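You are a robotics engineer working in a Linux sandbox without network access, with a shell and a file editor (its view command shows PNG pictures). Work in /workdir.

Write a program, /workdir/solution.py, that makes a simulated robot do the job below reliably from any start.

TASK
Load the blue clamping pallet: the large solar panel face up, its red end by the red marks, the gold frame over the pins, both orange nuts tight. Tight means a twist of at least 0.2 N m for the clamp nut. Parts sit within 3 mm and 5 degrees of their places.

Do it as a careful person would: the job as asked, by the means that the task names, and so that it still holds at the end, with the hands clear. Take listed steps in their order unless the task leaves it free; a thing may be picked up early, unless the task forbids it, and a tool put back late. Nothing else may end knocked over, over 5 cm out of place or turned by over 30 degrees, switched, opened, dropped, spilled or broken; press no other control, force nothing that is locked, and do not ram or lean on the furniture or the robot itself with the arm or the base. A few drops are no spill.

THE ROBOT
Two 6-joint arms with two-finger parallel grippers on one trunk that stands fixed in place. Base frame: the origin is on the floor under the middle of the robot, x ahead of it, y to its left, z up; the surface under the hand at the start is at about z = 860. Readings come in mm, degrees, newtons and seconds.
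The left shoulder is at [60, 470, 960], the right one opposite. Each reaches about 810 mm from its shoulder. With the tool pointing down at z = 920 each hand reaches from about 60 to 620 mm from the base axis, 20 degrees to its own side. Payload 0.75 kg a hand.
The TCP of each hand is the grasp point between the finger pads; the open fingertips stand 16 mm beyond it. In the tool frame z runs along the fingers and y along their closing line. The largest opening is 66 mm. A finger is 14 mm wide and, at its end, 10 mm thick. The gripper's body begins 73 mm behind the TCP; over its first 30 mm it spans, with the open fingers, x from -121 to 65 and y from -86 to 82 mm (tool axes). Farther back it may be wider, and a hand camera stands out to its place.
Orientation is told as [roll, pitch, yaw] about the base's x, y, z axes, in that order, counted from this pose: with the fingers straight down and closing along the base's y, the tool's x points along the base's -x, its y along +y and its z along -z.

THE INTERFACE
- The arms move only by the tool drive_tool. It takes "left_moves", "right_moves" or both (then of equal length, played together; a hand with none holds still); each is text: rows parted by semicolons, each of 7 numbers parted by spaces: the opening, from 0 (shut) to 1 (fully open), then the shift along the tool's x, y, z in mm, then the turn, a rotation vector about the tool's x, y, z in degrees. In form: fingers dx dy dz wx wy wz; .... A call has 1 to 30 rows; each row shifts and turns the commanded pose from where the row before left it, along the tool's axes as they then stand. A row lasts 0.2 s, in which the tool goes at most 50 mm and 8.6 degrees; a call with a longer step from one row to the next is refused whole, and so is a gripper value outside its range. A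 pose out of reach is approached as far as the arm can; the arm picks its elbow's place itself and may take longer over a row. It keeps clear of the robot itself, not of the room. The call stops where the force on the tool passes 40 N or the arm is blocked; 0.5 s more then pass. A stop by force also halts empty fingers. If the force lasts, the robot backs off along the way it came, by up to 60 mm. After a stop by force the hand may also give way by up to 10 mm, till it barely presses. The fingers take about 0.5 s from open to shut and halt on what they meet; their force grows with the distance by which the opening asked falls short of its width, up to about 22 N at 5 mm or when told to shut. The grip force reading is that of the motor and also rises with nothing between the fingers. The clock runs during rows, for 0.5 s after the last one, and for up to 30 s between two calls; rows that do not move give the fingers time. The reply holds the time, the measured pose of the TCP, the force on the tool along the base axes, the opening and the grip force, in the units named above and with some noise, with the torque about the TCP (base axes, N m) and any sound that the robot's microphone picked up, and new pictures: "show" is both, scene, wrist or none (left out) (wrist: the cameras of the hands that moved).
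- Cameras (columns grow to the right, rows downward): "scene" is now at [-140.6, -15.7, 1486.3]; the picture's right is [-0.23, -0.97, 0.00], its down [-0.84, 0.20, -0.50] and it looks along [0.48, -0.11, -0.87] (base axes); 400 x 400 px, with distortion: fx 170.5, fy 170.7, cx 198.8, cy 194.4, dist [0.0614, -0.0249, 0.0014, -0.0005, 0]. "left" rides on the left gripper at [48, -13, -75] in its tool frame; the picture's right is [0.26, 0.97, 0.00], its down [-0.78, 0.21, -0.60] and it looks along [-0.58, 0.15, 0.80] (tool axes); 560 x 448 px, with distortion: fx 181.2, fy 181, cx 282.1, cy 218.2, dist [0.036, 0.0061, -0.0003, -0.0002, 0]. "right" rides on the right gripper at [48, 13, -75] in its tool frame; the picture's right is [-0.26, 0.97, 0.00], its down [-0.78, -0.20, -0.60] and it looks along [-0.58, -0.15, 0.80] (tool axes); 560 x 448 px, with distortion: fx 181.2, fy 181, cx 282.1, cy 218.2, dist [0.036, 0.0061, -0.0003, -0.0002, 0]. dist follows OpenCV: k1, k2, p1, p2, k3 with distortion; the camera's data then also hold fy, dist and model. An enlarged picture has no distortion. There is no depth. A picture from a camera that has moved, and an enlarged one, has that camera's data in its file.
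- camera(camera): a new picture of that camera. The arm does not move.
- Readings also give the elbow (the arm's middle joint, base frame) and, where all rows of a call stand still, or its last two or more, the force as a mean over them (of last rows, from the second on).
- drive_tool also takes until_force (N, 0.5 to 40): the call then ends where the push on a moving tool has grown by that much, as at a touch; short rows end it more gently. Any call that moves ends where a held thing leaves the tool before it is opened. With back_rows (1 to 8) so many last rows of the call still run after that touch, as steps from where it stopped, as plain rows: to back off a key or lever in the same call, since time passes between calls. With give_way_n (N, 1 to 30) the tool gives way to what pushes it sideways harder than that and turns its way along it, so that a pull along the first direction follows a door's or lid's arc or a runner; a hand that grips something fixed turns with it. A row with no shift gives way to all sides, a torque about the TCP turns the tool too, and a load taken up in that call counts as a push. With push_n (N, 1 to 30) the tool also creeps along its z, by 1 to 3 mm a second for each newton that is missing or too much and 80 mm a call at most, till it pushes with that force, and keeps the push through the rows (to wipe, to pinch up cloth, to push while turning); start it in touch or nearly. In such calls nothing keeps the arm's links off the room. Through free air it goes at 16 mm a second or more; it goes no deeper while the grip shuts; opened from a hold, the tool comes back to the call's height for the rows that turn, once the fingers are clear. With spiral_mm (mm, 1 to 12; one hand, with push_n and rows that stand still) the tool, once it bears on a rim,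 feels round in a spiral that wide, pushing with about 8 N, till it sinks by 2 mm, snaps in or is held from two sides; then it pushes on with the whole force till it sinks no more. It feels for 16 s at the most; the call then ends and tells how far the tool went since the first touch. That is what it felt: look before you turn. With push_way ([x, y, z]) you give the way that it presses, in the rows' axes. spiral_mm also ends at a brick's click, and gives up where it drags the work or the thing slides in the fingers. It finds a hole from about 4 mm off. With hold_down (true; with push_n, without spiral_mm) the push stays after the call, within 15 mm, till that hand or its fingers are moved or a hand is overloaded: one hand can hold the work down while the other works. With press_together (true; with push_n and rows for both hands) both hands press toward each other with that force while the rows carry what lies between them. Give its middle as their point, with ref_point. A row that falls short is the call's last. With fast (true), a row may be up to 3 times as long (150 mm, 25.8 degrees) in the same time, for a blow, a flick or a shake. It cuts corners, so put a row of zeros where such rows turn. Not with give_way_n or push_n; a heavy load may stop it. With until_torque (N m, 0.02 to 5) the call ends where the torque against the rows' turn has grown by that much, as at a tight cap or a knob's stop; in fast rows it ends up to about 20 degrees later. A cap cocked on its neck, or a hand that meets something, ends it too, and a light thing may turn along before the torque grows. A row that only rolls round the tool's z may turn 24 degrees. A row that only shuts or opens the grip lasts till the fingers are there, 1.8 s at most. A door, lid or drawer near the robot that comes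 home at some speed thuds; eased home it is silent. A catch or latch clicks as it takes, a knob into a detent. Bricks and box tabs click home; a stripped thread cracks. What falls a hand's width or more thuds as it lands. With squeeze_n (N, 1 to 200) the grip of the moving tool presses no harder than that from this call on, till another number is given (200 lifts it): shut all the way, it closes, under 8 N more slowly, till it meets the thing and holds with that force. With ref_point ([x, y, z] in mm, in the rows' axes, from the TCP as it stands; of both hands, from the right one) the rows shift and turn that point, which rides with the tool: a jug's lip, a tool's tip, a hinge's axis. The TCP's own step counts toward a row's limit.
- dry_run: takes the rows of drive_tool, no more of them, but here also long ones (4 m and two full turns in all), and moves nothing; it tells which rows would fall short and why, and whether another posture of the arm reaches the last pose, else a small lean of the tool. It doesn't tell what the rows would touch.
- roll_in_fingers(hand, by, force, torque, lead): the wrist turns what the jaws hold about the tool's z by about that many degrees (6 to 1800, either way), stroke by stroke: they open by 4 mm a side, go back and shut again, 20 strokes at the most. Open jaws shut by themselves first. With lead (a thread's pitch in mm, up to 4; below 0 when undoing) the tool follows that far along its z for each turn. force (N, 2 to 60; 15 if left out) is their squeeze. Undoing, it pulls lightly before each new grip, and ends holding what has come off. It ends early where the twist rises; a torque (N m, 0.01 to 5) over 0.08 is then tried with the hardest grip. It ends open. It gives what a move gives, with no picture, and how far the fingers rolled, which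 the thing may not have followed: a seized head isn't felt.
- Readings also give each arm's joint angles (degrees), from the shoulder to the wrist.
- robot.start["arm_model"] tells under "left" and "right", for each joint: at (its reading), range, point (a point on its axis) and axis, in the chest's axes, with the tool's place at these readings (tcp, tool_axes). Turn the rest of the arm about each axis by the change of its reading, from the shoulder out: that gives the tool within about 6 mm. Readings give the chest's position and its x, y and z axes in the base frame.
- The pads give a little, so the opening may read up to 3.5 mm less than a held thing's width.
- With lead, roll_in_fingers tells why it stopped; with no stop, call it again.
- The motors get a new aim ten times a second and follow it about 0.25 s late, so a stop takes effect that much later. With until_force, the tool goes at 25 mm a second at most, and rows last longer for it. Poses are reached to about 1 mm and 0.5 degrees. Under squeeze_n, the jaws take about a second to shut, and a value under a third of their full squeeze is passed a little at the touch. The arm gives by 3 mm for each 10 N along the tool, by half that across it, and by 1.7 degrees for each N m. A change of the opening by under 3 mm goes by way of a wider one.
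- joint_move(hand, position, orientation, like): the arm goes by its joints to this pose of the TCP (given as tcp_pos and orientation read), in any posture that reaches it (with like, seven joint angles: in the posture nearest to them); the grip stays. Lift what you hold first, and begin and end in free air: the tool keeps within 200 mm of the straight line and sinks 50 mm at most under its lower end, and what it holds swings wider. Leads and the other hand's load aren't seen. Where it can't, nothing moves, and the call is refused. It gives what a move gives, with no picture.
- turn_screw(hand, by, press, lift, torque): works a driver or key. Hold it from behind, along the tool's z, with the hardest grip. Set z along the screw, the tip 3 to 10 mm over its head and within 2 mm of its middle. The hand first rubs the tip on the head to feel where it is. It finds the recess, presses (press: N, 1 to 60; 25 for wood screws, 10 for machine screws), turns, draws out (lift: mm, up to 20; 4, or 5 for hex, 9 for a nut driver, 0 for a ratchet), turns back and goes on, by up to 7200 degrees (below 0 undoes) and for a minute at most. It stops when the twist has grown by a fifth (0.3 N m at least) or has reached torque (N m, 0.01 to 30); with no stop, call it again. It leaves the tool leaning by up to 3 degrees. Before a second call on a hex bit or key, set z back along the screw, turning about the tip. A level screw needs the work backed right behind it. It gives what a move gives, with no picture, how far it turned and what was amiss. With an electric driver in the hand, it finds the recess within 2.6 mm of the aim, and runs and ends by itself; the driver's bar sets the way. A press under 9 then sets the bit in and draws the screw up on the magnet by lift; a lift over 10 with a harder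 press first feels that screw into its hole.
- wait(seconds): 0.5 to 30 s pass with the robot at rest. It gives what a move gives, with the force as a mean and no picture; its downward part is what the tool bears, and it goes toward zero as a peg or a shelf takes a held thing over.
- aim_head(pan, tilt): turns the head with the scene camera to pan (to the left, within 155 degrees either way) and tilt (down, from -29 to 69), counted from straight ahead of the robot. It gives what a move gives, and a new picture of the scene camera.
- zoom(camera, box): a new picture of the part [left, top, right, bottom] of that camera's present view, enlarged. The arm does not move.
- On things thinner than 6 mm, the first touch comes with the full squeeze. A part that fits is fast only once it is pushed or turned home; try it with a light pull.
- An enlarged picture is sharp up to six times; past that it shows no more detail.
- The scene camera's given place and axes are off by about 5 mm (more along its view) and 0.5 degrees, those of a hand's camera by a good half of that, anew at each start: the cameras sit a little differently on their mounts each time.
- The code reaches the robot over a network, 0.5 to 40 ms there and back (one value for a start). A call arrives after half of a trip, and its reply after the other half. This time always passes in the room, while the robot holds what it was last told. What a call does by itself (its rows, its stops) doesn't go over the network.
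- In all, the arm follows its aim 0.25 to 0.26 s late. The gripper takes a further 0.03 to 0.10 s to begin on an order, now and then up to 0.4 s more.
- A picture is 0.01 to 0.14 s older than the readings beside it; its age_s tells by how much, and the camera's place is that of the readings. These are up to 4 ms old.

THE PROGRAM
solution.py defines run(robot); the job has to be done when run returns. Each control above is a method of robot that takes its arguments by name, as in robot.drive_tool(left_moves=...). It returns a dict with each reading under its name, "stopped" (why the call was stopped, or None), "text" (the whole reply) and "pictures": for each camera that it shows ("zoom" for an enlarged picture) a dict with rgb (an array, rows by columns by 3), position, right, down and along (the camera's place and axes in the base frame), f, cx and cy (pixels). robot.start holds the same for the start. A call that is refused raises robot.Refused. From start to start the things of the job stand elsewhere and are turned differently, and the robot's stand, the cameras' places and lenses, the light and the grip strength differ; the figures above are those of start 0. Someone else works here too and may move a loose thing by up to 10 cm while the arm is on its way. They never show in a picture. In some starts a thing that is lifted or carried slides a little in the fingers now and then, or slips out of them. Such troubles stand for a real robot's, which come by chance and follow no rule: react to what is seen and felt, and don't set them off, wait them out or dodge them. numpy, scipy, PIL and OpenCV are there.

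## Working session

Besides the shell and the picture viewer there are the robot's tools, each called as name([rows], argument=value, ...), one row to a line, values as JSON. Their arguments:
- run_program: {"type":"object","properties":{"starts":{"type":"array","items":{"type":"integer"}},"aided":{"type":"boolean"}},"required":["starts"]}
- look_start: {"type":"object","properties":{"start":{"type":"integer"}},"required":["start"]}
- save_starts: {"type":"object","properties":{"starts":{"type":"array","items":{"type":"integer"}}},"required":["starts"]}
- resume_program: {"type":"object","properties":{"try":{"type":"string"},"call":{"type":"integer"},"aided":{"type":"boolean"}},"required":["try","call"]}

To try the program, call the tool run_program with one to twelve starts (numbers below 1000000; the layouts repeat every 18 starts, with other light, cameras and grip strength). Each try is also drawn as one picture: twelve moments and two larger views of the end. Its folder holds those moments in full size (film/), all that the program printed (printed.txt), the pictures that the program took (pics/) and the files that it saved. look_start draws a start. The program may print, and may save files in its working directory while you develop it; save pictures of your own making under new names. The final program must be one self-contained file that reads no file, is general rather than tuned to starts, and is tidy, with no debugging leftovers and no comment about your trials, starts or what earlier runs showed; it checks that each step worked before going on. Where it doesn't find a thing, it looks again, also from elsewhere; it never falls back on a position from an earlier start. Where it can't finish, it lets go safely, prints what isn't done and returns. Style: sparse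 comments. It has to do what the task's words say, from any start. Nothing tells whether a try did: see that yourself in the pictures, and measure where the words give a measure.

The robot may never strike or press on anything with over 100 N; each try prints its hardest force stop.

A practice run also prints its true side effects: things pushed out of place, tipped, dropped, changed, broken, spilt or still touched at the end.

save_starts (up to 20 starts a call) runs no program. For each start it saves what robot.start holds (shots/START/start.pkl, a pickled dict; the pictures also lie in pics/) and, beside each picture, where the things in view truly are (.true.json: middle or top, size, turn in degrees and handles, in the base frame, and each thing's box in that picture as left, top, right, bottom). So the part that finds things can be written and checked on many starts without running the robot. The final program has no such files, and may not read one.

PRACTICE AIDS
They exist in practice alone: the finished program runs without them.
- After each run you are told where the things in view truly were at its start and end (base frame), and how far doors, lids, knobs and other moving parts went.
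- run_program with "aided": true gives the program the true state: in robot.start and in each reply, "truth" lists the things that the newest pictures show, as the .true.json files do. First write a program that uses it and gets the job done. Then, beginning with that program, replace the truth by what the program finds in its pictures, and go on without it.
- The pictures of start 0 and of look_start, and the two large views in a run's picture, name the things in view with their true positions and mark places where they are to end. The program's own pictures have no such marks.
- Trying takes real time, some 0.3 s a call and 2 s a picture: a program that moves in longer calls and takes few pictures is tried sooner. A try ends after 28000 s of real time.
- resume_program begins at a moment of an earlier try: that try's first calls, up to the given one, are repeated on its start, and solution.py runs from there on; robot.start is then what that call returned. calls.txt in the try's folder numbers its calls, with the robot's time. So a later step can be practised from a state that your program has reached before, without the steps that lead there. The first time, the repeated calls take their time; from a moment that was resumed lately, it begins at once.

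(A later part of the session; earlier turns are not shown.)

run_program(starts=[108,109,110,111,112,113,114,115,116,117,118,119], aided=true)

```text
start 108: the program ran to its end; ended at 439 s after 397 calls; force stops 0; side effects: none; picture: runs/046_start108/film.png
truly, at the start (base frame, mm): clamping pallet middle [358.0, -75.0, 878.0], turned 7.0 degrees; large solar panel middle [311.0, -206.0, 875.0], turned -82.0 degrees; clamp frame middle [420.0, 52.0, 864.0], turned -8.0 degrees; clamp nut middle [450.0, 145.0, 867.0], turned 6.0 degrees; clamp nut middle [434.0, 196.0, 867.0], turned -55.0 degrees; ribbed parts board middle [338.0, -259.0, 867.0], turned -92.0 degrees; belt switch middle [575.0, 155.0, 924.0], turned to 50.0 degrees (shut 0.0, open 100.0); stopper switch middle [575.0, 100.0, 924.0], turned to 0.0 degrees (shut 0.0, open 90.0); clamp switch middle [575.0, 45.0, 924.0], turned to 0.0 degrees (shut 0.0, open 90.0); emergency stop button middle [575.0, -130.0, 939.0], slid to 0.0 (shut 0.0, open 8.0); main switch middle [575.0, -65.0, 923.0], turned to 90.0 degrees (shut 0.0, open 90.0); reset button middle [575.0, -10.0, 917.0], slid to -0.0 (shut 0.0, open 4.0); wiping sponge middle [550.0, -222.0, 871.0]; ink pad middle [553.0, -300.0, 865.0], turned -90.0 degrees; rubber stamp middle [555.0, -362.0, 890.0], turned -2.0 degrees
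truly, at the end (base frame, mm): clamping pallet middle [352.0, 55.0, 878.0], turned 38.0 degrees; large solar panel middle [352.0, 55.0, 879.0], turned 37.0 degrees; clamp frame middle [352.0, 56.0, 885.0], turned 38.0 degrees; clamp nut middle [340.0, 150.0, 873.0], turned -29.0 degrees; clamp nut middle [434.0, 196.0, 867.0], turned -55.0 degrees; ribbed parts board middle [338.0, -259.0, 867.0], turned -92.0 degrees; rubber stamp middle [555.0, -362.0, 890.0], turned -2.0 degrees; ink pad middle [553.0, -300.0, 865.0], turned -90.0 degrees; wiping sponge middle [550.0, -222.0, 871.0]; belt switch middle [575.0, 155.0, 924.0], turned to 50.0 degrees (shut 0.0, open 100.0); emergency stop button middle [575.0, -130.0, 939.0], slid to 0.0 (shut 0.0, open 8.0); pass bin middle [680.0, -315.0, 877.0], turned -90.0 degrees
truly, parts that move: belt switch turns from 0 (shut) to 100 (open) degrees: 50 at the start, 50 to 50 on the way, 50 at the end; stopper switch turns from 0 (shut) to 90 (open) degrees: 0 at the start, 0 to 0 on the way, 0 at the end; clamp switch turns from 0 (shut) to 90 (open) degrees: 0 at the start, 0 to 0 on the way, 0 at the end; emergency stop button slides from 0 (shut) to 8 (open) mm: 0 at the start, 0 to 0 on the way, 0 at the end; main switch turns from 0 (shut) to 90 (open) degrees: 90 at the start, 90 to 90 on the way, 90 at the end; reset button slides from 0 (shut) to 4 (open) mm: -0 at the start, -0 to -0 on the way, -0 at the end; supplies cupboard door turns from 0 (shut) to 110 (open) degrees: 0 at the start, 0 to 0 on the way, 0 at the end; test button slides from 0 (shut) to 4 (open) mm: -0 at the start, -0 to -0 on the way, -0 at the end
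12 troubles: #51 panel dropped | #168 frame dropped | #178 pallet is not where it was | #188 pallet is not where it was || Not done: nut, nut. Last trouble: the nut is not where it was.

start 109: the program ran to its end; ended at 499 s after 489 calls; force stops 0; side effects: none; picture: runs/046_start109/film.png
truly, at the start (base frame, mm): clamping pallet middle [426.0, 39.0, 878.0], turned -78.0 degrees; large solar panel middle [403.0, -198.0, 872.0], turned 76.0 degrees; clamp frame middle [551.0, 50.0, 864.0], turned 79.0 degrees; clamp nut middle [447.0, 208.0, 867.0], turned -37.0 degrees; clamp nut middle [573.0, 273.0, 867.0], turned -64.0 degrees; ribbed parts board middle [453.0, -185.0, 867.0], turned -116.0 degrees; emergency stop button middle [675.0, -30.0, 939.0], slid to 0.0 (shut 0.0, open 8.0); wiping sponge middle [650.0, -122.0, 871.0]; main switch middle [675.0, 35.0, 923.0], turned to 90.0 degrees (shut 0.0, open 90.0); clamp switch middle [675.0, 145.0, 924.0], turned to 0.0 degrees (shut 0.0, open 90.0); ink pad middle [653.0, -200.0, 865.0], turned -90.0 degrees; reset button middle [675.0, 90.0, 917.0], slid to -0.0 (shut 0.0, open 4.0); stopper switch middle [675.0, 200.0, 924.0], turned to 0.0 degrees (shut 0.0, open 90.0)
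truly, at the end (base frame, mm): clamping pallet middle [399.0, 94.0, 878.0], turned -92.0 degrees; large solar panel middle [399.0, 94.0, 879.0], turned -92.0 degrees; clamp frame middle [399.0, 95.0, 885.0], turned -92.0 degrees; clamp nut middle [396.0, 33.0, 896.0], turned 83.0 degrees; clamp nut middle [573.0, 273.0, 867.0], turned -64.0 degrees; ribbed parts board middle [453.0, -185.0, 867.0], turned -116.0 degrees; main switch middle [675.0, 35.0, 923.0], turned to 90.0 degrees (shut 0.0, open 90.0); reset button middle [675.0, 90.0, 917.0], slid to -0.0 (shut 0.0, open 4.0); emergency stop button middle [675.0, -30.0, 939.0], slid to 0.0 (shut 0.0, open 8.0); clamp switch middle [675.0, 145.0, 924.0], turned to 0.0 degrees (shut 0.0, open 90.0); wiping sponge middle [650.0, -122.0, 871.0]; stopper switch middle [675.0, 200.0, 924.0], turned to 0.0 degrees (shut 0.0, open 90.0); ink pad middle [653.0, -200.0, 865.0], turned -90.0 degrees; belt switch middle [675.0, 255.0, 924.0], turned to 50.0 degrees (shut 0.0, open 100.0); rubber stamp middle [655.0, -262.0, 890.0], turned -2.0 degrees; antistatic brush middle [792.0, -122.0, 869.0], turned 10.0 degrees
truly, parts that move: emergency stop button slides from 0 (shut) to 8 (open) mm: 0 at the start, 0 to 0 on the way, 0 at the end; main switch turns from 0 (shut) to 90 (open) degrees: 90 at the start, 90 to 90 on the way, 90 at the end; clamp switch turns from 0 (shut) to 90 (open) degrees: 0 at the start, 0 to 0 on the way, 0 at the end; reset button slides from 0 (shut) to 4 (open) mm: -0 at the start, -0 to -0 on the way, -0 at the end; stopper switch turns from 0 (shut) to 90 (open) degrees: 0 at the start, 0 to 0 on the way, 0 at the end; belt switch turns from 0 (shut) to 100 (open) degrees: 50 at the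 start, 50 to 50 on the way, 50 at the end; test button slides from 0 (shut) to 4 (open) mm: -0 at the start, -0 to -0 on the way, -0 at the end; supplies cupboard door turns from 0 (shut) to 110 (open) degrees: 0 at the start, 0 to 0 on the way, 0 at the end
3 troubles: #51 panel dropped | #219 frame dropped | #302 nut dropped || TEST OK

start 110: the program ran to its end; ended at 701 s after 679 calls; force stops 0; side effects: none; picture: runs/046_start110/film.png
truly, at the start (base frame, mm): clamping pallet middle [501.0, 54.0, 878.0], turned 81.0 degrees; large solar panel middle [494.0, -188.0, 864.0], turned 20.0 degrees; clamp frame middle [350.0, 107.0, 864.0], turned 71.0 degrees; clamp nut middle [343.0, 241.0, 867.0], turned 117.0 degrees; clamp nut middle [410.0, 249.0, 867.0], turned -102.0 degrees; ribbed parts board middle [407.0, -215.0, 867.0], turned -83.0 degrees; stopper switch middle [625.0, 200.0, 924.0], turned to 0.0 degrees (shut 0.0, open 90.0); clamp switch middle [625.0, 145.0, 924.0], turned to 0.0 degrees (shut 0.0, open 90.0); belt switch middle [625.0, 255.0, 924.0], turned to 50.0 degrees (shut 0.0, open 100.0); emergency stop button middle [625.0, -30.0, 939.0], slid to 0.0 (shut 0.0, open 8.0); reset button middle [625.0, 90.0, 917.0], slid to -0.0 (shut 0.0, open 4.0); wiping sponge middle [600.0, -122.0, 871.0]; main switch middle [625.0, 35.0, 923.0], turned to 90.0 degrees (shut 0.0, open 90.0); ink pad middle [603.0, -200.0, 865.0], turned -90.0 degrees; rubber stamp middle [605.0, -262.0, 890.0], turned -2.0 degrees
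truly, at the end (base frame, mm): clamping pallet middle [451.0, 218.0, 878.0], turned -64.0 degrees; large solar panel middle [451.0, 219.0, 879.0], turned -63.0 degrees; clamp frame middle [451.0, 219.0, 885.0], turned -64.0 degrees; clamp nut middle [343.0, 252.0, 867.0], turned 145.0 degrees; clamp nut middle [478.0, 163.0, 896.0], turned -118.0 degrees; clamp switch middle [625.0, 145.0, 924.0], turned to 0.0 degrees (shut 0.0, open 90.0); stopper switch middle [625.0, 200.0, 924.0], turned to 0.0 degrees (shut 0.0, open 90.0); reset button middle [625.0, 90.0, 917.0], slid to -0.0 (shut 0.0, open 4.0); belt switch middle [625.0, 255.0, 924.0], turned to 50.0 degrees (shut 0.0, open 100.0); main switch middle [625.0, 35.0, 923.0], turned to 90.0 degrees (shut 0.0, open 90.0); emergency stop button middle [625.0, -30.0, 939.0], slid to 0.0 (shut 0.0, open 8.0); wiping sponge middle [600.0, -122.0, 871.0]; ribbed parts board middle [407.0, -215.0, 867.0], turned -83.0 degrees; solar panel middle [800.0, 70.0, 861.0], turned -82.0 degrees; test button middle [821.0, 215.0, 905.0], slid to -0.0 (shut 0.0, open 4.0); cracked solar panel middle [800.0, -20.0, 861.0], turned -70.0 degrees
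truly, parts that move: stopper switch turns from 0 (shut) to 90 (open) degrees: 0 at the start, 0 to 0 on the way, 0 at the end; clamp switch turns from 0 (shut) to 90 (open) degrees: 0 at the start, 0 to 0 on the way, 0 at the end; belt switch turns from 0 (shut) to 100 (open) degrees: 50 at the start, 50 to 50 on the way, 50 at the end; emergency stop button slides from 0 (shut) to 8 (open) mm: 0 at the start, 0 to 0 on the way, 0 at the end; reset button slides from 0 (shut) to 4 (open) mm: -0 at the start, -0 to -0 on the way, -0 at the end; main switch turns from 0 (shut) to 90 (open) degrees: 90 at the start, 90 to 90 on the way, 90 at the end; test button slides from 0 (shut) to 4 (open) mm: -0 at the start, -0 to -0 on the way, -0 at the end; supplies cupboard door turns from 0 (shut) to 110 (open) degrees: 0 at the start, 0 to 0 on the way, 0 at the end
7 troubles: #96 panel dropped | #254 left arm was stopped: stopped in row 5 (left hand): the | #293 frame dropped | #356 frame is not held || TEST OK

start 111: the program ran to its end; ended at 500 s after 479 calls; force stops 0; side effects: none; picture: runs/046_start111/film.png
truly, at the start (base frame, mm): clamping pallet middle [373.0, -69.0, 878.0], turned 17.0 degrees; large solar panel middle [308.0, -323.0, 875.0], turned 61.0 degrees; clamp frame middle [411.0, 69.0, 864.0], turned -11.0 degrees; clamp nut middle [395.0, 197.0, 867.0], turned 176.0 degrees; clamp nut middle [461.0, 155.0, 867.0], turned -3.0 degrees; ribbed parts board middle [331.0, -283.0, 867.0], turned -92.0 degrees; emergency stop button middle [575.0, -130.0, 939.0], slid to 0.0 (shut 0.0, open 8.0); stopper switch middle [575.0, 100.0, 924.0], turned to 0.0 degrees (shut 0.0, open 90.0); belt switch middle [575.0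, 155.0, 924.0], turned to 50.0 degrees (shut 0.0, open 100.0); main switch middle [575.0, -65.0, 923.0], turned to 90.0 degrees (shut 0.0, open 90.0); clamp switch middle [575.0, 45.0, 924.0], turned to 0.0 degrees (shut 0.0, open 90.0); wiping sponge middle [550.0, -222.0, 871.0]; reset button middle [575.0, -10.0, 917.0], slid to -0.0 (shut 0.0, open 4.0); ink pad middle [553.0, -300.0, 865.0], turned -90.0 degrees; rubber stamp middle [555.0, -362.0, 890.0], turned -2.0 degrees
truly, at the end (base frame, mm): clamping pallet middle [358.0, 61.0, 878.0], turned 36.0 degrees; large solar panel middle [358.0, 62.0, 880.0], turned 36.0 degrees; clamp frame middle [358.0, 62.0, 885.0], turned 36.0 degrees; clamp nut middle [440.0, 154.0, 867.0], turned 53.0 degrees; clamp nut middle [408.0, 97.0, 896.0], turned -178.0 degrees; stopper switch middle [575.0, 100.0, 924.0], turned to 0.0 degrees (shut 0.0, open 90.0); belt switch middle [575.0, 155.0, 924.0], turned to 50.0 degrees (shut 0.0, open 100.0); clamp switch middle [575.0, 45.0, 924.0], turned to 0.0 degrees (shut 0.0, open 90.0); main switch middle [575.0, -65.0, 923.0], turned to 90.0 degrees (shut 0.0, open 90.0); ribbed parts board middle [329.0, -281.0, 867.0], turned -94.0 degrees; emergency stop button middle [575.0, -130.0, 939.0], slid to 0.0 (shut 0.0, open 8.0); rubber stamp middle [555.0, -362.0, 890.0], turned -2.0 degrees; wiping sponge middle [550.0, -222.0, 871.0]; ink pad middle [553.0, -300.0, 865.0], turned -90.0 degrees; test button middle [771.0, 115.0, 905.0], slid to -0.0 (shut 0.0, open 4.0); solar panel middle [750.0, -30.0, 861.0], turned -82.0 degrees
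truly, parts that move: emergency stop button slides from 0 (shut) to 8 (open) mm: 0 at the start, 0 to 0 on the way, 0 at the end; stopper switch turns from 0 (shut) to 90 (open) degrees: 0 at the start, 0 to 0 on the way, 0 at the end; belt switch turns from 0 (shut) to 100 (open) degrees: 50 at the start, 50 to 50 on the way, 50 at the end; main switch turns from 0 (shut) to 90 (open) degrees: 90 at the start, 90 to 90 on the way, 90 at the end; clamp switch turns from 0 (shut) to 90 (open) degrees: 0 at the start, 0 to 0 on the way, 0 at the end; reset button slides from 0 (shut) to 4 (open) mm: -0 at the start, -0 to -0 on the way, -0 at the end; supplies cupboard door turns from 0 (shut) to 110 (open) degrees: 0 at the start, 0 to 0 on the way, 0 at the end; test button slides from 0 (shut) to 4 (open) mm: -0 at the start, -0 to -0 on the way, -0 at the end
3 troubles: #45 panel dropped | #163 frame dropped | #319 nut dropped || TEST OK

start 112: the program ran to its end; ended at 603 s after 579 calls; force stops 0; side effects: none; picture: runs/046_start112/film.png
truly, at the start (base frame, mm): clamping pallet middle [552.0, -3.0, 878.0], turned -124.0 degrees; large solar panel middle [457.0, -212.0, 871.0], turned -21.0 degrees; clamp frame middle [565.0, 171.0, 864.0], turned 179.0 degrees; clamp nut middle [489.0, 254.0, 867.0], turned 125.0 degrees; clamp nut middle [423.0, 270.0, 867.0], turned -144.0 degrees; ribbed parts board middle [504.0, -215.0, 867.0], turned -88.0 degrees
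truly, at the end (base frame, mm): clamping pallet middle [435.0, 153.0, 878.0], turned -95.0 degrees; large solar panel middle [434.0, 153.0, 879.0], turned -95.0 degrees; clamp frame middle [435.0, 153.0, 885.0], turned -96.0 degrees; clamp nut middle [446.0, 330.0, 867.0], turned 126.0 degrees; clamp nut middle [429.0, 92.0, 896.0], turned 51.0 degrees; clamp switch middle [725.0, 95.0, 924.0], turned to 0.0 degrees (shut 0.0, open 90.0); stopper switch middle [725.0, 150.0, 924.0], turned to 0.0 degrees (shut 0.0, open 90.0); reset button middle [725.0, 40.0, 917.0], slid to -0.0 (shut 0.0, open 4.0); belt switch middle [725.0, 205.0, 924.0], turned to 50.0 degrees (shut 0.0, open 100.0); main switch middle [725.0, -15.0, 923.0], turned to 90.0 degrees (shut 0.0, open 90.0); ribbed parts board middle [505.0, -212.0, 867.0], turned -88.0 degrees; emergency stop button middle [725.0, -80.0, 939.0], slid to 0.0 (shut 0.0, open 8.0); wiping sponge middle [700.0, -172.0, 871.0]; ink pad middle [703.0, -250.0, 865.0], turned -90.0 degrees
truly, parts that move: emergency stop button slides from 0 (shut) to 8 (open) mm: 0 at the start, 0 to 0 on the way, 0 at the end; main switch turns from 0 (shut) to 90 (open) degrees: 90 at the start, 90 to 90 on the way, 90 at the end; reset button slides from 0 (shut) to 4 (open) mm: -0 at the start, -0 to -0 on the way, -0 at the end; clamp switch turns from 0 (shut) to 90 (open) degrees: 0 at the start, 0 to 0 on the way, 0 at the end; stopper switch turns from 0 (shut) to 90 (open) degrees: 0 at the start, 0 to 0 on the way, 0 at the end; belt switch turns from 0 (shut) to 100 (open) degrees: 50 at the start, 50 to 50 on the way, 50 at the end; supplies cupboard door turns from 0 (shut) to 110 (open) degrees: 0 at the start, 0 to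 0 on the way, 0 at the end; test button slides from 0 (shut) to 4 (open) mm: -0 at the start, -0 to -0 on the way, -0 at the end
5 troubles: #40 fingers did not get down beside the panel | #81 panel dropped | #242 frame dropped | #383 nut is not where it was || TEST OK

start 113: the program ran to its end; ended at 433 s after 352 calls; force stops 0; side effects: none; picture: runs/046_start113/film.png
truly, at the start (base frame, mm): clamping pallet middle [332.0, 39.0, 878.0], turned -114.0 degrees; large solar panel middle [338.0, -197.0, 869.0], turned 114.0 degrees; clamp frame middle [425.0, 211.0, 864.0], turned 174.0 degrees; clamp nut middle [287.0, 230.0, 867.0], turned 169.0 degrees; clamp nut middle [333.0, 290.0, 867.0], turned 87.0 degrees; belt switch middle [575.0, 255.0, 924.0], turned to 50.0 degrees (shut 0.0, open 100.0); ribbed parts board middle [393.0, -202.0, 867.0], turned -78.0 degrees; emergency stop button middle [575.0, -30.0, 939.0], slid to 0.0 (shut 0.0, open 8.0); main switch middle [575.0, 35.0, 923.0], turned to 90.0 degrees (shut 0.0, open 90.0); stopper switch middle [575.0, 200.0, 924.0], turned to 0.0 degrees (shut 0.0, open 90.0); reset button middle [575.0, 90.0, 917.0], slid to -0.0 (shut 0.0, open 4.0); wiping sponge middle [550.0, -122.0, 871.0]; clamp switch middle [575.0, 145.0, 924.0], turned to 0.0 degrees (shut 0.0, open 90.0); ink pad middle [553.0, -200.0, 865.0], turned -90.0 degrees
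truly, at the end (base frame, mm): clamping pallet middle [339.0, 102.0, 878.0], turned 171.0 degrees; large solar panel middle [339.0, 103.0, 879.0], turned 170.0 degrees; clamp frame middle [389.0, 58.0, 876.0], turned -163.0 degrees; clamp nut middle [287.0, 230.0, 867.0], turned 169.0 degrees; clamp nut middle [333.0, 290.0, 867.0], turned 87.0 degrees; ribbed parts board middle [397.0, -200.0, 867.0], turned -78.0 degrees; belt switch middle [575.0, 255.0, 924.0], turned to 50.0 degrees (shut 0.0, open 100.0); rubber stamp middle [555.0, -262.0, 890.0], turned -2.0 degrees; stopper switch middle [575.0, 200.0, 924.0], turned to 0.0 degrees (shut 0.0, open 90.0); ink pad middle [553.0, -200.0, 865.0], turned -90.0 degrees; clamp switch middle [575.0, 145.0, 924.0], turned to 0.0 degrees (shut 0.0, open 90.0)
truly, parts that move: belt switch turns from 0 (shut) to 100 (open) degrees: 50 at the start, 50 to 50 on the way, 50 at the end; emergency stop button slides from 0 (shut) to 8 (open) mm: 0 at the start, 0 to 0 on the way, 0 at the end; main switch turns from 0 (shut) to 90 (open) degrees: 90 at the start, 90 to 90 on the way, 90 at the end; stopper switch turns from 0 (shut) to 90 (open) degrees: 0 at the start, 0 to 0 on the way, 0 at the end; reset button slides from 0 (shut) to 4 (open) mm: -0 at the start, -0 to -0 on the way, -0 at the end; clamp switch turns from 0 (shut) to 90 (open) degrees: 0 at the start, 0 to 0 on the way, 0 at the end; test button slides from 0 (shut) to 4 (open) mm: -0 at the start, -0 to -0 on the way, -0 at the end
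12 troubles: #34 fingers did not get down beside the panel | #73 panel dropped | #204 frame dropped | #220 frame needs another grip || Not done: frame, nut, nut. Last trouble: the frame needs another grip.

start 114: the program ran to its end; ended at 459 s after 444 calls; force stops 0; side effects: none; picture: runs/046_start114/film.png
truly, at the start (base frame, mm): clamping pallet middle [336.0, 29.0, 878.0], turned 105.0 degrees; large solar panel middle [383.0, -160.0, 875.0], turned 35.0 degrees; clamp frame middle [446.0, 162.0, 864.0], turned 88.0 degrees; clamp nut middle [382.0, 231.0, 867.0], turned 74.0 degrees; clamp nut middle [288.0, 258.0, 867.0], turned 15.0 degrees; ribbed parts board middle [362.0, -202.0, 867.0], turned -101.0 degrees; belt switch middle [575.0, 205.0, 924.0], turned to 50.0 degrees (shut 0.0, open 100.0); stopper switch middle [575.0, 150.0, 924.0], turned to 0.0 degrees (shut 0.0, open 90.0); emergency stop button middle [575.0, -80.0, 939.0], slid to 0.0 (shut 0.0, open 8.0); main switch middle [575.0, -15.0, 923.0], turned to 90.0 degrees (shut 0.0, open 90.0); clamp switch middle [575.0, 95.0, 924.0], turned to 0.0 degrees (shut 0.0, open 90.0); reset button middle [575.0, 40.0, 917.0], slid to -0.0 (shut 0.0, open 4.0); wiping sponge middle [550.0, -172.0, 871.0]; ink pad middle [553.0, -250.0, 865.0], turned -90.0 degrees; rubber stamp middle [555.0, -312.0, 890.0], turned -2.0 degrees
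truly, at the end (base frame, mm): clamping pallet middle [317.0, 71.0, 878.0], turned 73.0 degrees; large solar panel middle [317.0, 71.0, 879.0], turned 73.0 degrees; clamp frame middle [317.0, 71.0, 885.0], turned 73.0 degrees; clamp nut middle [335.0, 129.0, 896.0], turned 140.0 degrees; clamp nut middle [288.0, 258.0, 867.0], turned 15.0 degrees; stopper switch middle [575.0, 150.0, 924.0], turned to 0.0 degrees (shut 0.0, open 90.0); clamp switch middle [575.0, 95.0, 924.0], turned to 0.0 degrees (shut 0.0, open 90.0); belt switch middle [575.0, 205.0, 924.0], turned to 50.0 degrees (shut 0.0, open 100.0); reset button middle [575.0, 40.0, 917.0], slid to -0.0 (shut 0.0, open 4.0); main switch middle [575.0, -15.0, 923.0], turned to 90.0 degrees (shut 0.0, open 90.0); emergency stop button middle [575.0, -80.0, 939.0], slid to 0.0 (shut 0.0, open 8.0); ribbed parts board middle [362.0, -202.0, 867.0], turned -101.0 degrees; rubber stamp middle [555.0, -312.0, 890.0], turned -2.0 degrees; wiping sponge middle [550.0, -172.0, 871.0]; ink pad middle [553.0, -250.0, 865.0], turned -90.0 degrees; solar panel middle [750.0, 20.0, 861.0], turned -82.0 degrees
truly, parts that move: belt switch turns from 0 (shut) to 100 (open) degrees: 50 at the start, 50 to 50 on the way, 50 at the end; stopper switch turns from 0 (shut) to 90 (open) degrees: 0 at the start, 0 to 0 on the way, 0 at the end; emergency stop button slides from 0 (shut) to 8 (open) mm: 0 at the start, 0 to 0 on the way, 0 at the end; main switch turns from 0 (shut) to 90 (open) degrees: 90 at the start, 90 to 90 on the way, 90 at the end; clamp switch turns from 0 (shut) to 90 (open) degrees: 0 at the start, 0 to 0 on the way, 0 at the end; reset button slides from 0 (shut) to 4 (open) mm: -0 at the start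, -0 to -0 on the way, -0 at the end; test button slides from 0 (shut) to 4 (open) mm: -0 at the start, -0 to -0 on the way, -0 at the end; supplies cupboard door turns from 0 (shut) to 110 (open) degrees: 0 at the start, 0 to 0 on the way, 0 at the end
4 troubles: #45 panel dropped | #117 frame is not where it was | #155 frame dropped | #299 nut dropped || TEST OK

start 115: the program ran to its end; ended at 712 s after 669 calls; force stops 0; side effects: none; picture: runs/046_start115/film.png
truly, at the start (base frame, mm): clamping pallet middle [323.0, -24.0, 878.0], turned -77.0 degrees; large solar panel middle [471.0, -213.0, 861.0], turned -93.0 degrees; clamp frame middle [399.0, 165.0, 864.0], turned -12.0 degrees; clamp nut middle [346.0, 281.0, 867.0], turned 21.0 degrees; clamp nut middle [409.0, 273.0, 867.0], turned 26.0 degrees; ribbed parts board middle [360.0, -210.0, 867.0], turned -90.0 degrees; belt switch middle [575.0, 205.0, 924.0], turned to 50.0 degrees (shut 0.0, open 100.0); stopper switch middle [575.0, 150.0, 924.0], turned to 0.0 degrees (shut 0.0, open 90.0); emergency stop button middle [575.0, -80.0, 939.0], slid to 0.0 (shut 0.0, open 8.0); clamp switch middle [575.0, 95.0, 924.0], turned to 0.0 degrees (shut 0.0, open 90.0); main switch middle [575.0, -15.0, 923.0], turned to 90.0 degrees (shut 0.0, open 90.0); reset button middle [575.0, 40.0, 917.0], slid to -0.0 (shut 0.0, open 4.0); wiping sponge middle [550.0, -172.0, 871.0]; ink pad middle [553.0, -250.0, 865.0], turned -90.0 degrees; rubber stamp middle [555.0, -312.0, 890.0], turned -2.0 degrees
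truly, at the end (base frame, mm): clamping pallet middle [320.0, 75.0, 878.0], turned -93.0 degrees; large solar panel middle [320.0, 75.0, 879.0], turned -93.0 degrees; clamp frame middle [320.0, 75.0, 885.0], turned -93.0 degrees; clamp nut middle [317.0, 13.0, 896.0], turned -1.0 degrees; clamp nut middle [409.0, 273.0, 867.0], turned 26.0 degrees; ribbed parts board middle [360.0, -210.0, 867.0], turned -90.0 degrees; reset button middle [575.0, 40.0, 917.0], slid to -0.0 (shut 0.0, open 4.0); clamp switch middle [575.0, 95.0, 924.0], turned to 0.0 degrees (shut 0.0, open 90.0); emergency stop button middle [575.0, -80.0, 939.0], slid to 0.0 (shut 0.0, open 8.0); stopper switch middle [575.0, 150.0, 924.0], turned to 0.0 degrees (shut 0.0, open 90.0); wiping sponge middle [550.0, -172.0, 871.0]; belt switch middle [575.0, 205.0, 924.0], turned to 50.0 degrees (shut 0.0, open 100.0); rubber stamp middle [555.0, -312.0, 890.0], turned -2.0 degrees; ink pad middle [553.0, -250.0, 865.0], turned -90.0 degrees; antistatic brush middle [692.0, -172.0, 869.0], turned 10.0 degrees; solar panel middle [750.0, 20.0, 861.0], turned -82.0 degrees
truly, parts that move: belt switch turns from 0 (shut) to 100 (open) degrees: 50 at the start, 50 to 50 on the way, 50 at the end; stopper switch turns from 0 (shut) to 90 (open) degrees: 0 at the start, 0 to 0 on the way, 0 at the end; emergency stop button slides from 0 (shut) to 8 (open) mm: 0 at the start, 0 to 0 on the way, 0 at the end; clamp switch turns from 0 (shut) to 90 (open) degrees: 0 at the start, 0 to 0 on the way, 0 at the end; main switch turns from 0 (shut) to 90 (open) degrees: 90 at the start, 90 to 90 on the way, 90 at the end; reset button slides from 0 (shut) to 4 (open) mm: -0 at the start, -0 to -0 on the way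, -0 at the end; test button slides from 0 (shut) to 4 (open) mm: -0 at the start, -0 to -0 on the way, -0 at the end; supplies cupboard door turns from 0 (shut) to 110 (open) degrees: 0 at the start, 0 to 0 on the way, 0 at the end
10 troubles: #22 panel needs another grip | #39 panel needs another grip | #56 panel needs another grip | #73 panel needs another grip || TEST OK

start 116: the program ran to its end; ended at 525 s after 485 calls; force stops 0; side effects: none; picture: runs/046_start116/film.png
truly, at the start (base frame, mm): clamping pallet middle [471.0, -78.0, 878.0], turned -103.0 degrees; large solar panel middle [449.0, -280.0, 869.0], turned 99.0 degrees; clamp frame middle [508.0, 84.0, 864.0], turned -9.0 degrees; clamp nut middle [445.0, 210.0, 867.0], turned 85.0 degrees; ribbed parts board middle [512.0, -289.0, 867.0], turned -67.0 degrees; emergency stop button middle [675.0, -130.0, 939.0], slid to 0.0 (shut 0.0, open 8.0); main switch middle [675.0, -65.0, 923.0], turned to 90.0 degrees (shut 0.0, open 90.0); reset button middle [675.0, -10.0, 917.0], slid to -0.0 (shut 0.0, open 4.0); wiping sponge middle [650.0, -222.0, 871.0]
truly, at the end (base frame, mm): clamping pallet middle [442.0, 93.0, 878.0], turned -135.0 degrees; large solar panel middle [442.0, 92.0, 879.0], turned -135.0 degrees; clamp frame middle [442.0, 92.0, 885.0], turned -135.0 degrees; clamp nut middle [430.0, 66.0, 894.0], turned -135.0 degrees; ribbed parts board middle [512.0, -289.0, 867.0], turned -67.0 degrees; rubber stamp middle [655.0, -362.0, 890.0], turned -2.0 degrees; ink pad middle [653.0, -300.0, 865.0], turned -90.0 degrees
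truly, parts that move: emergency stop button slides from 0 (shut) to 8 (open) mm: 0 at the start, 0 to 0 on the way, 0 at the end; main switch turns from 0 (shut) to 90 (open) degrees: 90 at the start, 90 to 90 on the way, 90 at the end; reset button slides from 0 (shut) to 4 (open) mm: -0 at the start, -0 to -0 on the way, -0 at the end; clamp switch turns from 0 (shut) to 90 (open) degrees: 0 at the start, 0 to 0 on the way, 0 at the end; stopper switch turns from 0 (shut) to 90 (open) degrees: 0 at the start, 0 to 0 on the way, 0 at the end; belt switch turns from 0 (shut) to 100 (open) degrees: 50 at the start, 50 to 50 on the way, 50 at the end; supplies cupboard door turns from 0 (shut) to 110 (open) degrees: 0 at the start, 0 to 0 on the way, 0 at the end
12 troubles: #32 panel is not where it was | #67 panel is not held | #110 panel dropped | #240 frame dropped || Not done: nut, nut. Last trouble: the nut is not where it was.

start 117: the program ran to its end; ended at 703 s after 686 calls; force stops 0; side effects: none; picture: runs/046_start117/film.png
truly, at the start (base frame, mm): clamping pallet middle [474.0, 65.0, 878.0], turned 15.0 degrees; large solar panel middle [428.0, -95.0, 871.0], turned -149.0 degrees; clamp frame middle [478.0, 246.0, 864.0], turned 16.0 degrees; clamp nut middle [399.0, 375.0, 867.0], turned -143.0 degrees; clamp nut middle [494.0, 444.0, 867.0], turned 171.0 degrees; ribbed parts board middle [492.0, -122.0, 867.0], turned -71.0 degrees; emergency stop button middle [675.0, 20.0, 939.0], slid to 0.0 (shut 0.0, open 8.0); wiping sponge middle [650.0, -72.0, 871.0]; main switch middle [675.0, 85.0, 923.0], turned to 90.0 degrees (shut 0.0, open 90.0); ink pad middle [653.0, -150.0, 865.0], turned -90.0 degrees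; rubber stamp middle [655.0, -212.0, 890.0], turned -2.0 degrees
truly, at the end (base frame, mm): clamping pallet middle [536.0, 230.0, 878.0], turned -133.0 degrees; large solar panel middle [536.0, 231.0, 879.0], turned -133.0 degrees; clamp frame middle [536.0, 230.0, 885.0], turned -133.0 degrees; clamp nut middle [495.0, 186.0, 896.0], turned 113.0 degrees; clamp nut middle [494.0, 444.0, 867.0], turned 171.0 degrees; clamp switch middle [675.0, 195.0, 924.0], turned to 0.0 degrees (shut 0.0, open 90.0); reset button middle [675.0, 140.0, 917.0], slid to -0.0 (shut 0.0, open 4.0); stopper switch middle [675.0, 250.0, 924.0], turned to 0.0 degrees (shut 0.0, open 90.0); main switch middle [675.0, 85.0, 923.0], turned to 90.0 degrees (shut 0.0, open 90.0); belt switch middle [675.0, 305.0, 924.0], turned to 50.0 degrees (shut 0.0, open 100.0); emergency stop button middle [675.0, 20.0, 939.0], slid to 0.0 (shut 0.0, open 8.0); wiping sponge middle [650.0, -72.0, 871.0]; ribbed parts board middle [492.0, -122.0, 867.0], turned -71.0 degrees; solar panel middle [850.0, 120.0, 861.0], turned -82.0 degrees; ink pad middle [653.0, -150.0, 865.0], turned -90.0 degrees; test button middle [871.0, 265.0, 905.0], slid to -0.0 (shut 0.0, open 4.0)
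truly, parts that move: emergency stop button slides from 0 (shut) to 8 (open) mm: 0 at the start, 0 to 0 on the way, 0 at the end; main switch turns from 0 (shut) to 90 (open) degrees: 90 at the start, 90 to 90 on the way, 90 at the end; reset button slides from 0 (shut) to 4 (open) mm: -0 at the start, -0 to -0 on the way, -0 at the end; belt switch turns from 0 (shut) to 100 (open) degrees: 50 at the start, 50 to 50 on the way, 50 at the end; stopper switch turns from 0 (shut) to 90 (open) degrees: 0 at the start, 0 to 0 on the way, 0 at the end; clamp switch turns from 0 (shut) to 90 (open) degrees: 0 at the start, 0 to 0 on the way, 0 at the end; test button slides from 0 (shut) to 4 (open) mm: -0 at the start, -0 to -0 on the way, -0 at the end; supplies cupboard door turns from 0 (shut) to 110 (open) degrees: 0 at the start, 0 to 0 on the way, 0 at the end
8 troubles: #82 panel is not where it was | #162 panel dropped | #240 frame dropped | #413 nut dropped || TEST OK

start 118: the program ran to its end; ended at 589 s after 568 calls; force stops 0; side effects: none; picture: runs/046_start118/film.png
truly, at the start (base frame, mm): clamping pallet middle [418.0, 18.0, 878.0], turned -40.0 degrees; large solar panel middle [527.0, -206.0, 861.0], turned 85.0 degrees; clamp frame middle [449.0, 203.0, 864.0], turned 1.0 degrees; clamp nut middle [400.0, 368.0, 867.0], turned -64.0 degrees; clamp nut middle [335.0, 314.0, 867.0], turned 50.0 degrees; ribbed parts board middle [410.0, -160.0, 867.0], turned -90.0 degrees; belt switch middle [625.0, 255.0, 924.0], turned to 50.0 degrees (shut 0.0, open 100.0); stopper switch middle [625.0, 200.0, 924.0], turned to 0.0 degrees (shut 0.0, open 90.0); clamp switch middle [625.0, 145.0, 924.0], turned to 0.0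 degrees (shut 0.0, open 90.0); emergency stop button middle [625.0, -30.0, 939.0], slid to 0.0 (shut 0.0, open 8.0); reset button middle [625.0, 90.0, 917.0], slid to -0.0 (shut 0.0, open 4.0); wiping sponge middle [600.0, -122.0, 871.0]; main switch middle [625.0, 35.0, 923.0], turned to 90.0 degrees (shut 0.0, open 90.0); ink pad middle [603.0, -200.0, 865.0], turned -90.0 degrees; rubber stamp middle [605.0, -262.0, 890.0], turned -2.0 degrees
truly, at the end (base frame, mm): clamping pallet middle [425.0, 144.0, 878.0], turned -43.0 degrees; large solar panel middle [425.0, 145.0, 879.0], turned -43.0 degrees; clamp frame middle [425.0, 145.0, 885.0], turned -43.0 degrees; clamp nut middle [400.0, 368.0, 867.0], turned -64.0 degrees; clamp nut middle [469.0, 103.0, 896.0], turned 166.0 degrees; clamp switch middle [625.0, 145.0, 924.0], turned to 0.0 degrees (shut 0.0, open 90.0); main switch middle [625.0, 35.0, 923.0], turned to 90.0 degrees (shut 0.0, open 90.0); stopper switch middle [625.0, 200.0, 924.0], turned to 0.0 degrees (shut 0.0, open 90.0); emergency stop button middle [625.0, -30.0, 939.0], slid to 0.0 (shut 0.0, open 8.0); belt switch middle [625.0, 255.0, 924.0], turned to 50.0 degrees (shut 0.0, open 100.0); wiping sponge middle [600.0, -122.0, 871.0]; ribbed parts board middle [410.0, -160.0, 867.0], turned -90.0 degrees; ink pad middle [603.0, -200.0, 865.0], turned -90.0 degrees; solar panel middle [800.0, 70.0, 861.0], turned -82.0 degrees; cracked solar panel middle [800.0, -20.0, 861.0], turned -70.0 degrees; antistatic brush middle [742.0, -122.0, 869.0], turned 10.0 degrees
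truly, parts that move: belt switch turns from 0 (shut) to 100 (open) degrees: 50 at the start, 50 to 50 on the way, 50 at the end; stopper switch turns from 0 (shut) to 90 (open) degrees: 0 at the start, 0 to 0 on the way, 0 at the end; clamp switch turns from 0 (shut) to 90 (open) degrees: 0 at the start, 0 to 0 on the way, 0 at the end; emergency stop button slides from 0 (shut) to 8 (open) mm: 0 at the start, 0 to 0 on the way, 0 at the end; reset button slides from 0 (shut) to 4 (open) mm: -0 at the start, -0 to -0 on the way, -0 at the end; main switch turns from 0 (shut) to 90 (open) degrees: 90 at the start, 90 to 90 on the way, 90 at the end; test button slides from 0 (shut) to 4 (open) mm: -0 at the start, -0 to -0 on the way, -0 at the end
6 troubles: #86 panel dropped | #148 fingers did not get down beside the panel | #236 frame dropped | #358 nut dropped || TEST OK

start 119: the program ran to its end; ended at 856 s after 887 calls; force stops 0; side effects: none; picture: runs/046_start119/film.png
truly, at the start (base frame, mm): clamping pallet middle [377.0, 45.0, 878.0], turned -86.0 degrees; large solar panel middle [382.0, -181.0, 865.0], turned 126.0 degrees; clamp frame middle [397.0, 192.0, 864.0], turned -4.0 degrees; clamp nut middle [343.0, 325.0, 867.0], turned 64.0 degrees; clamp nut middle [396.0, 259.0, 867.0], turned -177.0 degrees; ribbed parts board middle [454.0, -143.0, 867.0], turned -88.0 degrees; belt switch middle [625.0, 255.0, 924.0], turned to 50.0 degrees (shut 0.0, open 100.0); stopper switch middle [625.0, 200.0, 924.0], turned to 0.0 degrees (shut 0.0, open 90.0); emergency stop button middle [625.0, -30.0, 939.0], slid to 0.0 (shut 0.0, open 8.0); clamp switch middle [625.0, 145.0, 924.0], turned to 0.0 degrees (shut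 0.0, open 90.0); main switch middle [625.0, 35.0, 923.0], turned to 90.0 degrees (shut 0.0, open 90.0); wiping sponge middle [600.0, -122.0, 871.0]; reset button middle [625.0, 90.0, 917.0], slid to -0.0 (shut 0.0, open 4.0); ink pad middle [603.0, -200.0, 865.0], turned -90.0 degrees; rubber stamp middle [605.0, -262.0, 890.0], turned -2.0 degrees
truly, at the end (base frame, mm): clamping pallet middle [375.0, 170.0, 878.0], turned -131.0 degrees; large solar panel middle [375.0, 170.0, 879.0], turned -131.0 degrees; clamp frame middle [375.0, 170.0, 885.0], turned -131.0 degrees; clamp nut middle [343.0, 325.0, 867.0], turned 64.0 degrees; clamp nut middle [335.0, 123.0, 896.0], turned 114.0 degrees; clamp switch middle [625.0, 145.0, 924.0], turned to 0.0 degrees (shut 0.0, open 90.0); stopper switch middle [625.0, 200.0, 924.0], turned to 0.0 degrees (shut 0.0, open 90.0); ribbed parts board middle [454.0, -143.0, 867.0], turned -88.0 degrees; main switch middle [625.0, 35.0, 923.0], turned to 90.0 degrees (shut 0.0, open 90.0); belt switch middle [625.0, 255.0, 924.0], turned to 50.0 degrees (shut 0.0, open 100.0); emergency stop button middle [625.0, -30.0, 939.0], slid to 0.0 (shut 0.0, open 8.0); wiping sponge middle [600.0, -122.0, 871.0]; rubber stamp middle [605.0, -262.0, 890.0], turned -2.0 degrees; ink pad middle [603.0, -200.0, 865.0], turned -90.0 degrees
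truly, parts that move: belt switch turns from 0 (shut) to 100 (open) degrees: 50 at the start, 50 to 50 on the way, 50 at the end; stopper switch turns from 0 (shut) to 90 (open) degrees: 0 at the start, 0 to 0 on the way, 0 at the end; emergency stop button slides from 0 (shut) to 8 (open) mm: 0 at the start, 0 to 0 on the way, 0 at the end; clamp switch turns from 0 (shut) to 90 (open) degrees: 0 at the start, 0 to 0 on the way, 0 at the end; main switch turns from 0 (shut) to 90 (open) degrees: 90 at the start, 90 to 90 on the way, 90 at the end; reset button slides from 0 (shut) to 4 (open) mm: -0 at the start, -0 to -0 on the way, -0 at the end; test button slides from 0 (shut) to 4 (open) mm: -0 at the start, -0 to -0 on the way, -0 at the end; supplies cupboard door turns from 0 (shut) to 110 (open) degrees: 0 at the start, 0 to 0 on the way, 0 at the end
5 troubles: #46 panel dropped | #150 frame dropped | #250 nut is not where it was | #288 nut dropped || TEST OK
```

```bash
cd /workdir && ls && wc -l src/*.py && cat build.sh && cat lg.sh
```

```text
__pycache__
ba.py
ba2.py
ba3.py
build.sh
dv.py
ed.py
jl.py
kin.py
lag.py
lay.py
lg.sh
map.py
mont.py
pics
pl.py
refine.py
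rf.py
runs
s2.py
s3.py
sa.py
sb.py
sb2.py
sh2.py
shots
show.py
sim.py
solution.py
src
start0
sv.py
sysid.py
t1.py
t2.py
t3.py
tab.py
tb.py
tc.py
tmp
tn.py
tr.py
tt.py
tw.py
tz.py
  102 src/a_geom.py
  297 src/b_vision.py
  286 src/c_arm.py
  192 src/d_1_scene.py
  180 src/d_2_plan.py
  538 src/d_3_job.py
   15 src/dev_note.py
   27 src/exp.py
   28 src/z_log.py
 1665 total
#!/bin/bash
cd /workdir
case "$1" in
final) cat src/a_geom.py src/b_vision.py src/c_arm.py src/d_*.py | grep -v '# dev$' > solution.py;;
exp) cat src/a_geom.py src/b_vision.py src/c_arm.py src/dev_note.py $(ls src/d_*.py 2>/dev/null) src/exp.py src/z_log.py > solution.py;;
*) cat src/a_geom.py src/b_vision.py src/c_arm.py src/dev_note.py src/d_*.py src/z_log.py > solution.py;;
esac
python3 -m py_compile solution.py
#!/bin/bash
# lg.sh RUN [from to] : the log without fits; with a range, in full
d=$(ls -d /workdir/runs/$1* | head -1)
if [ -z "$2" ]; then grep -v "seek\|  fit\|twist\|regrip\|  down\|  shut\|  held\|camera" $d/log.txt | cut -c1-170
else awk -v a=$2 -v b=$3 '{n=substr($1,2)+0; if(n>=a&&n<=b) print}' $d/log.txt | sed 's/array//g; s/  */ /g' | cut -c1-190; fi
```

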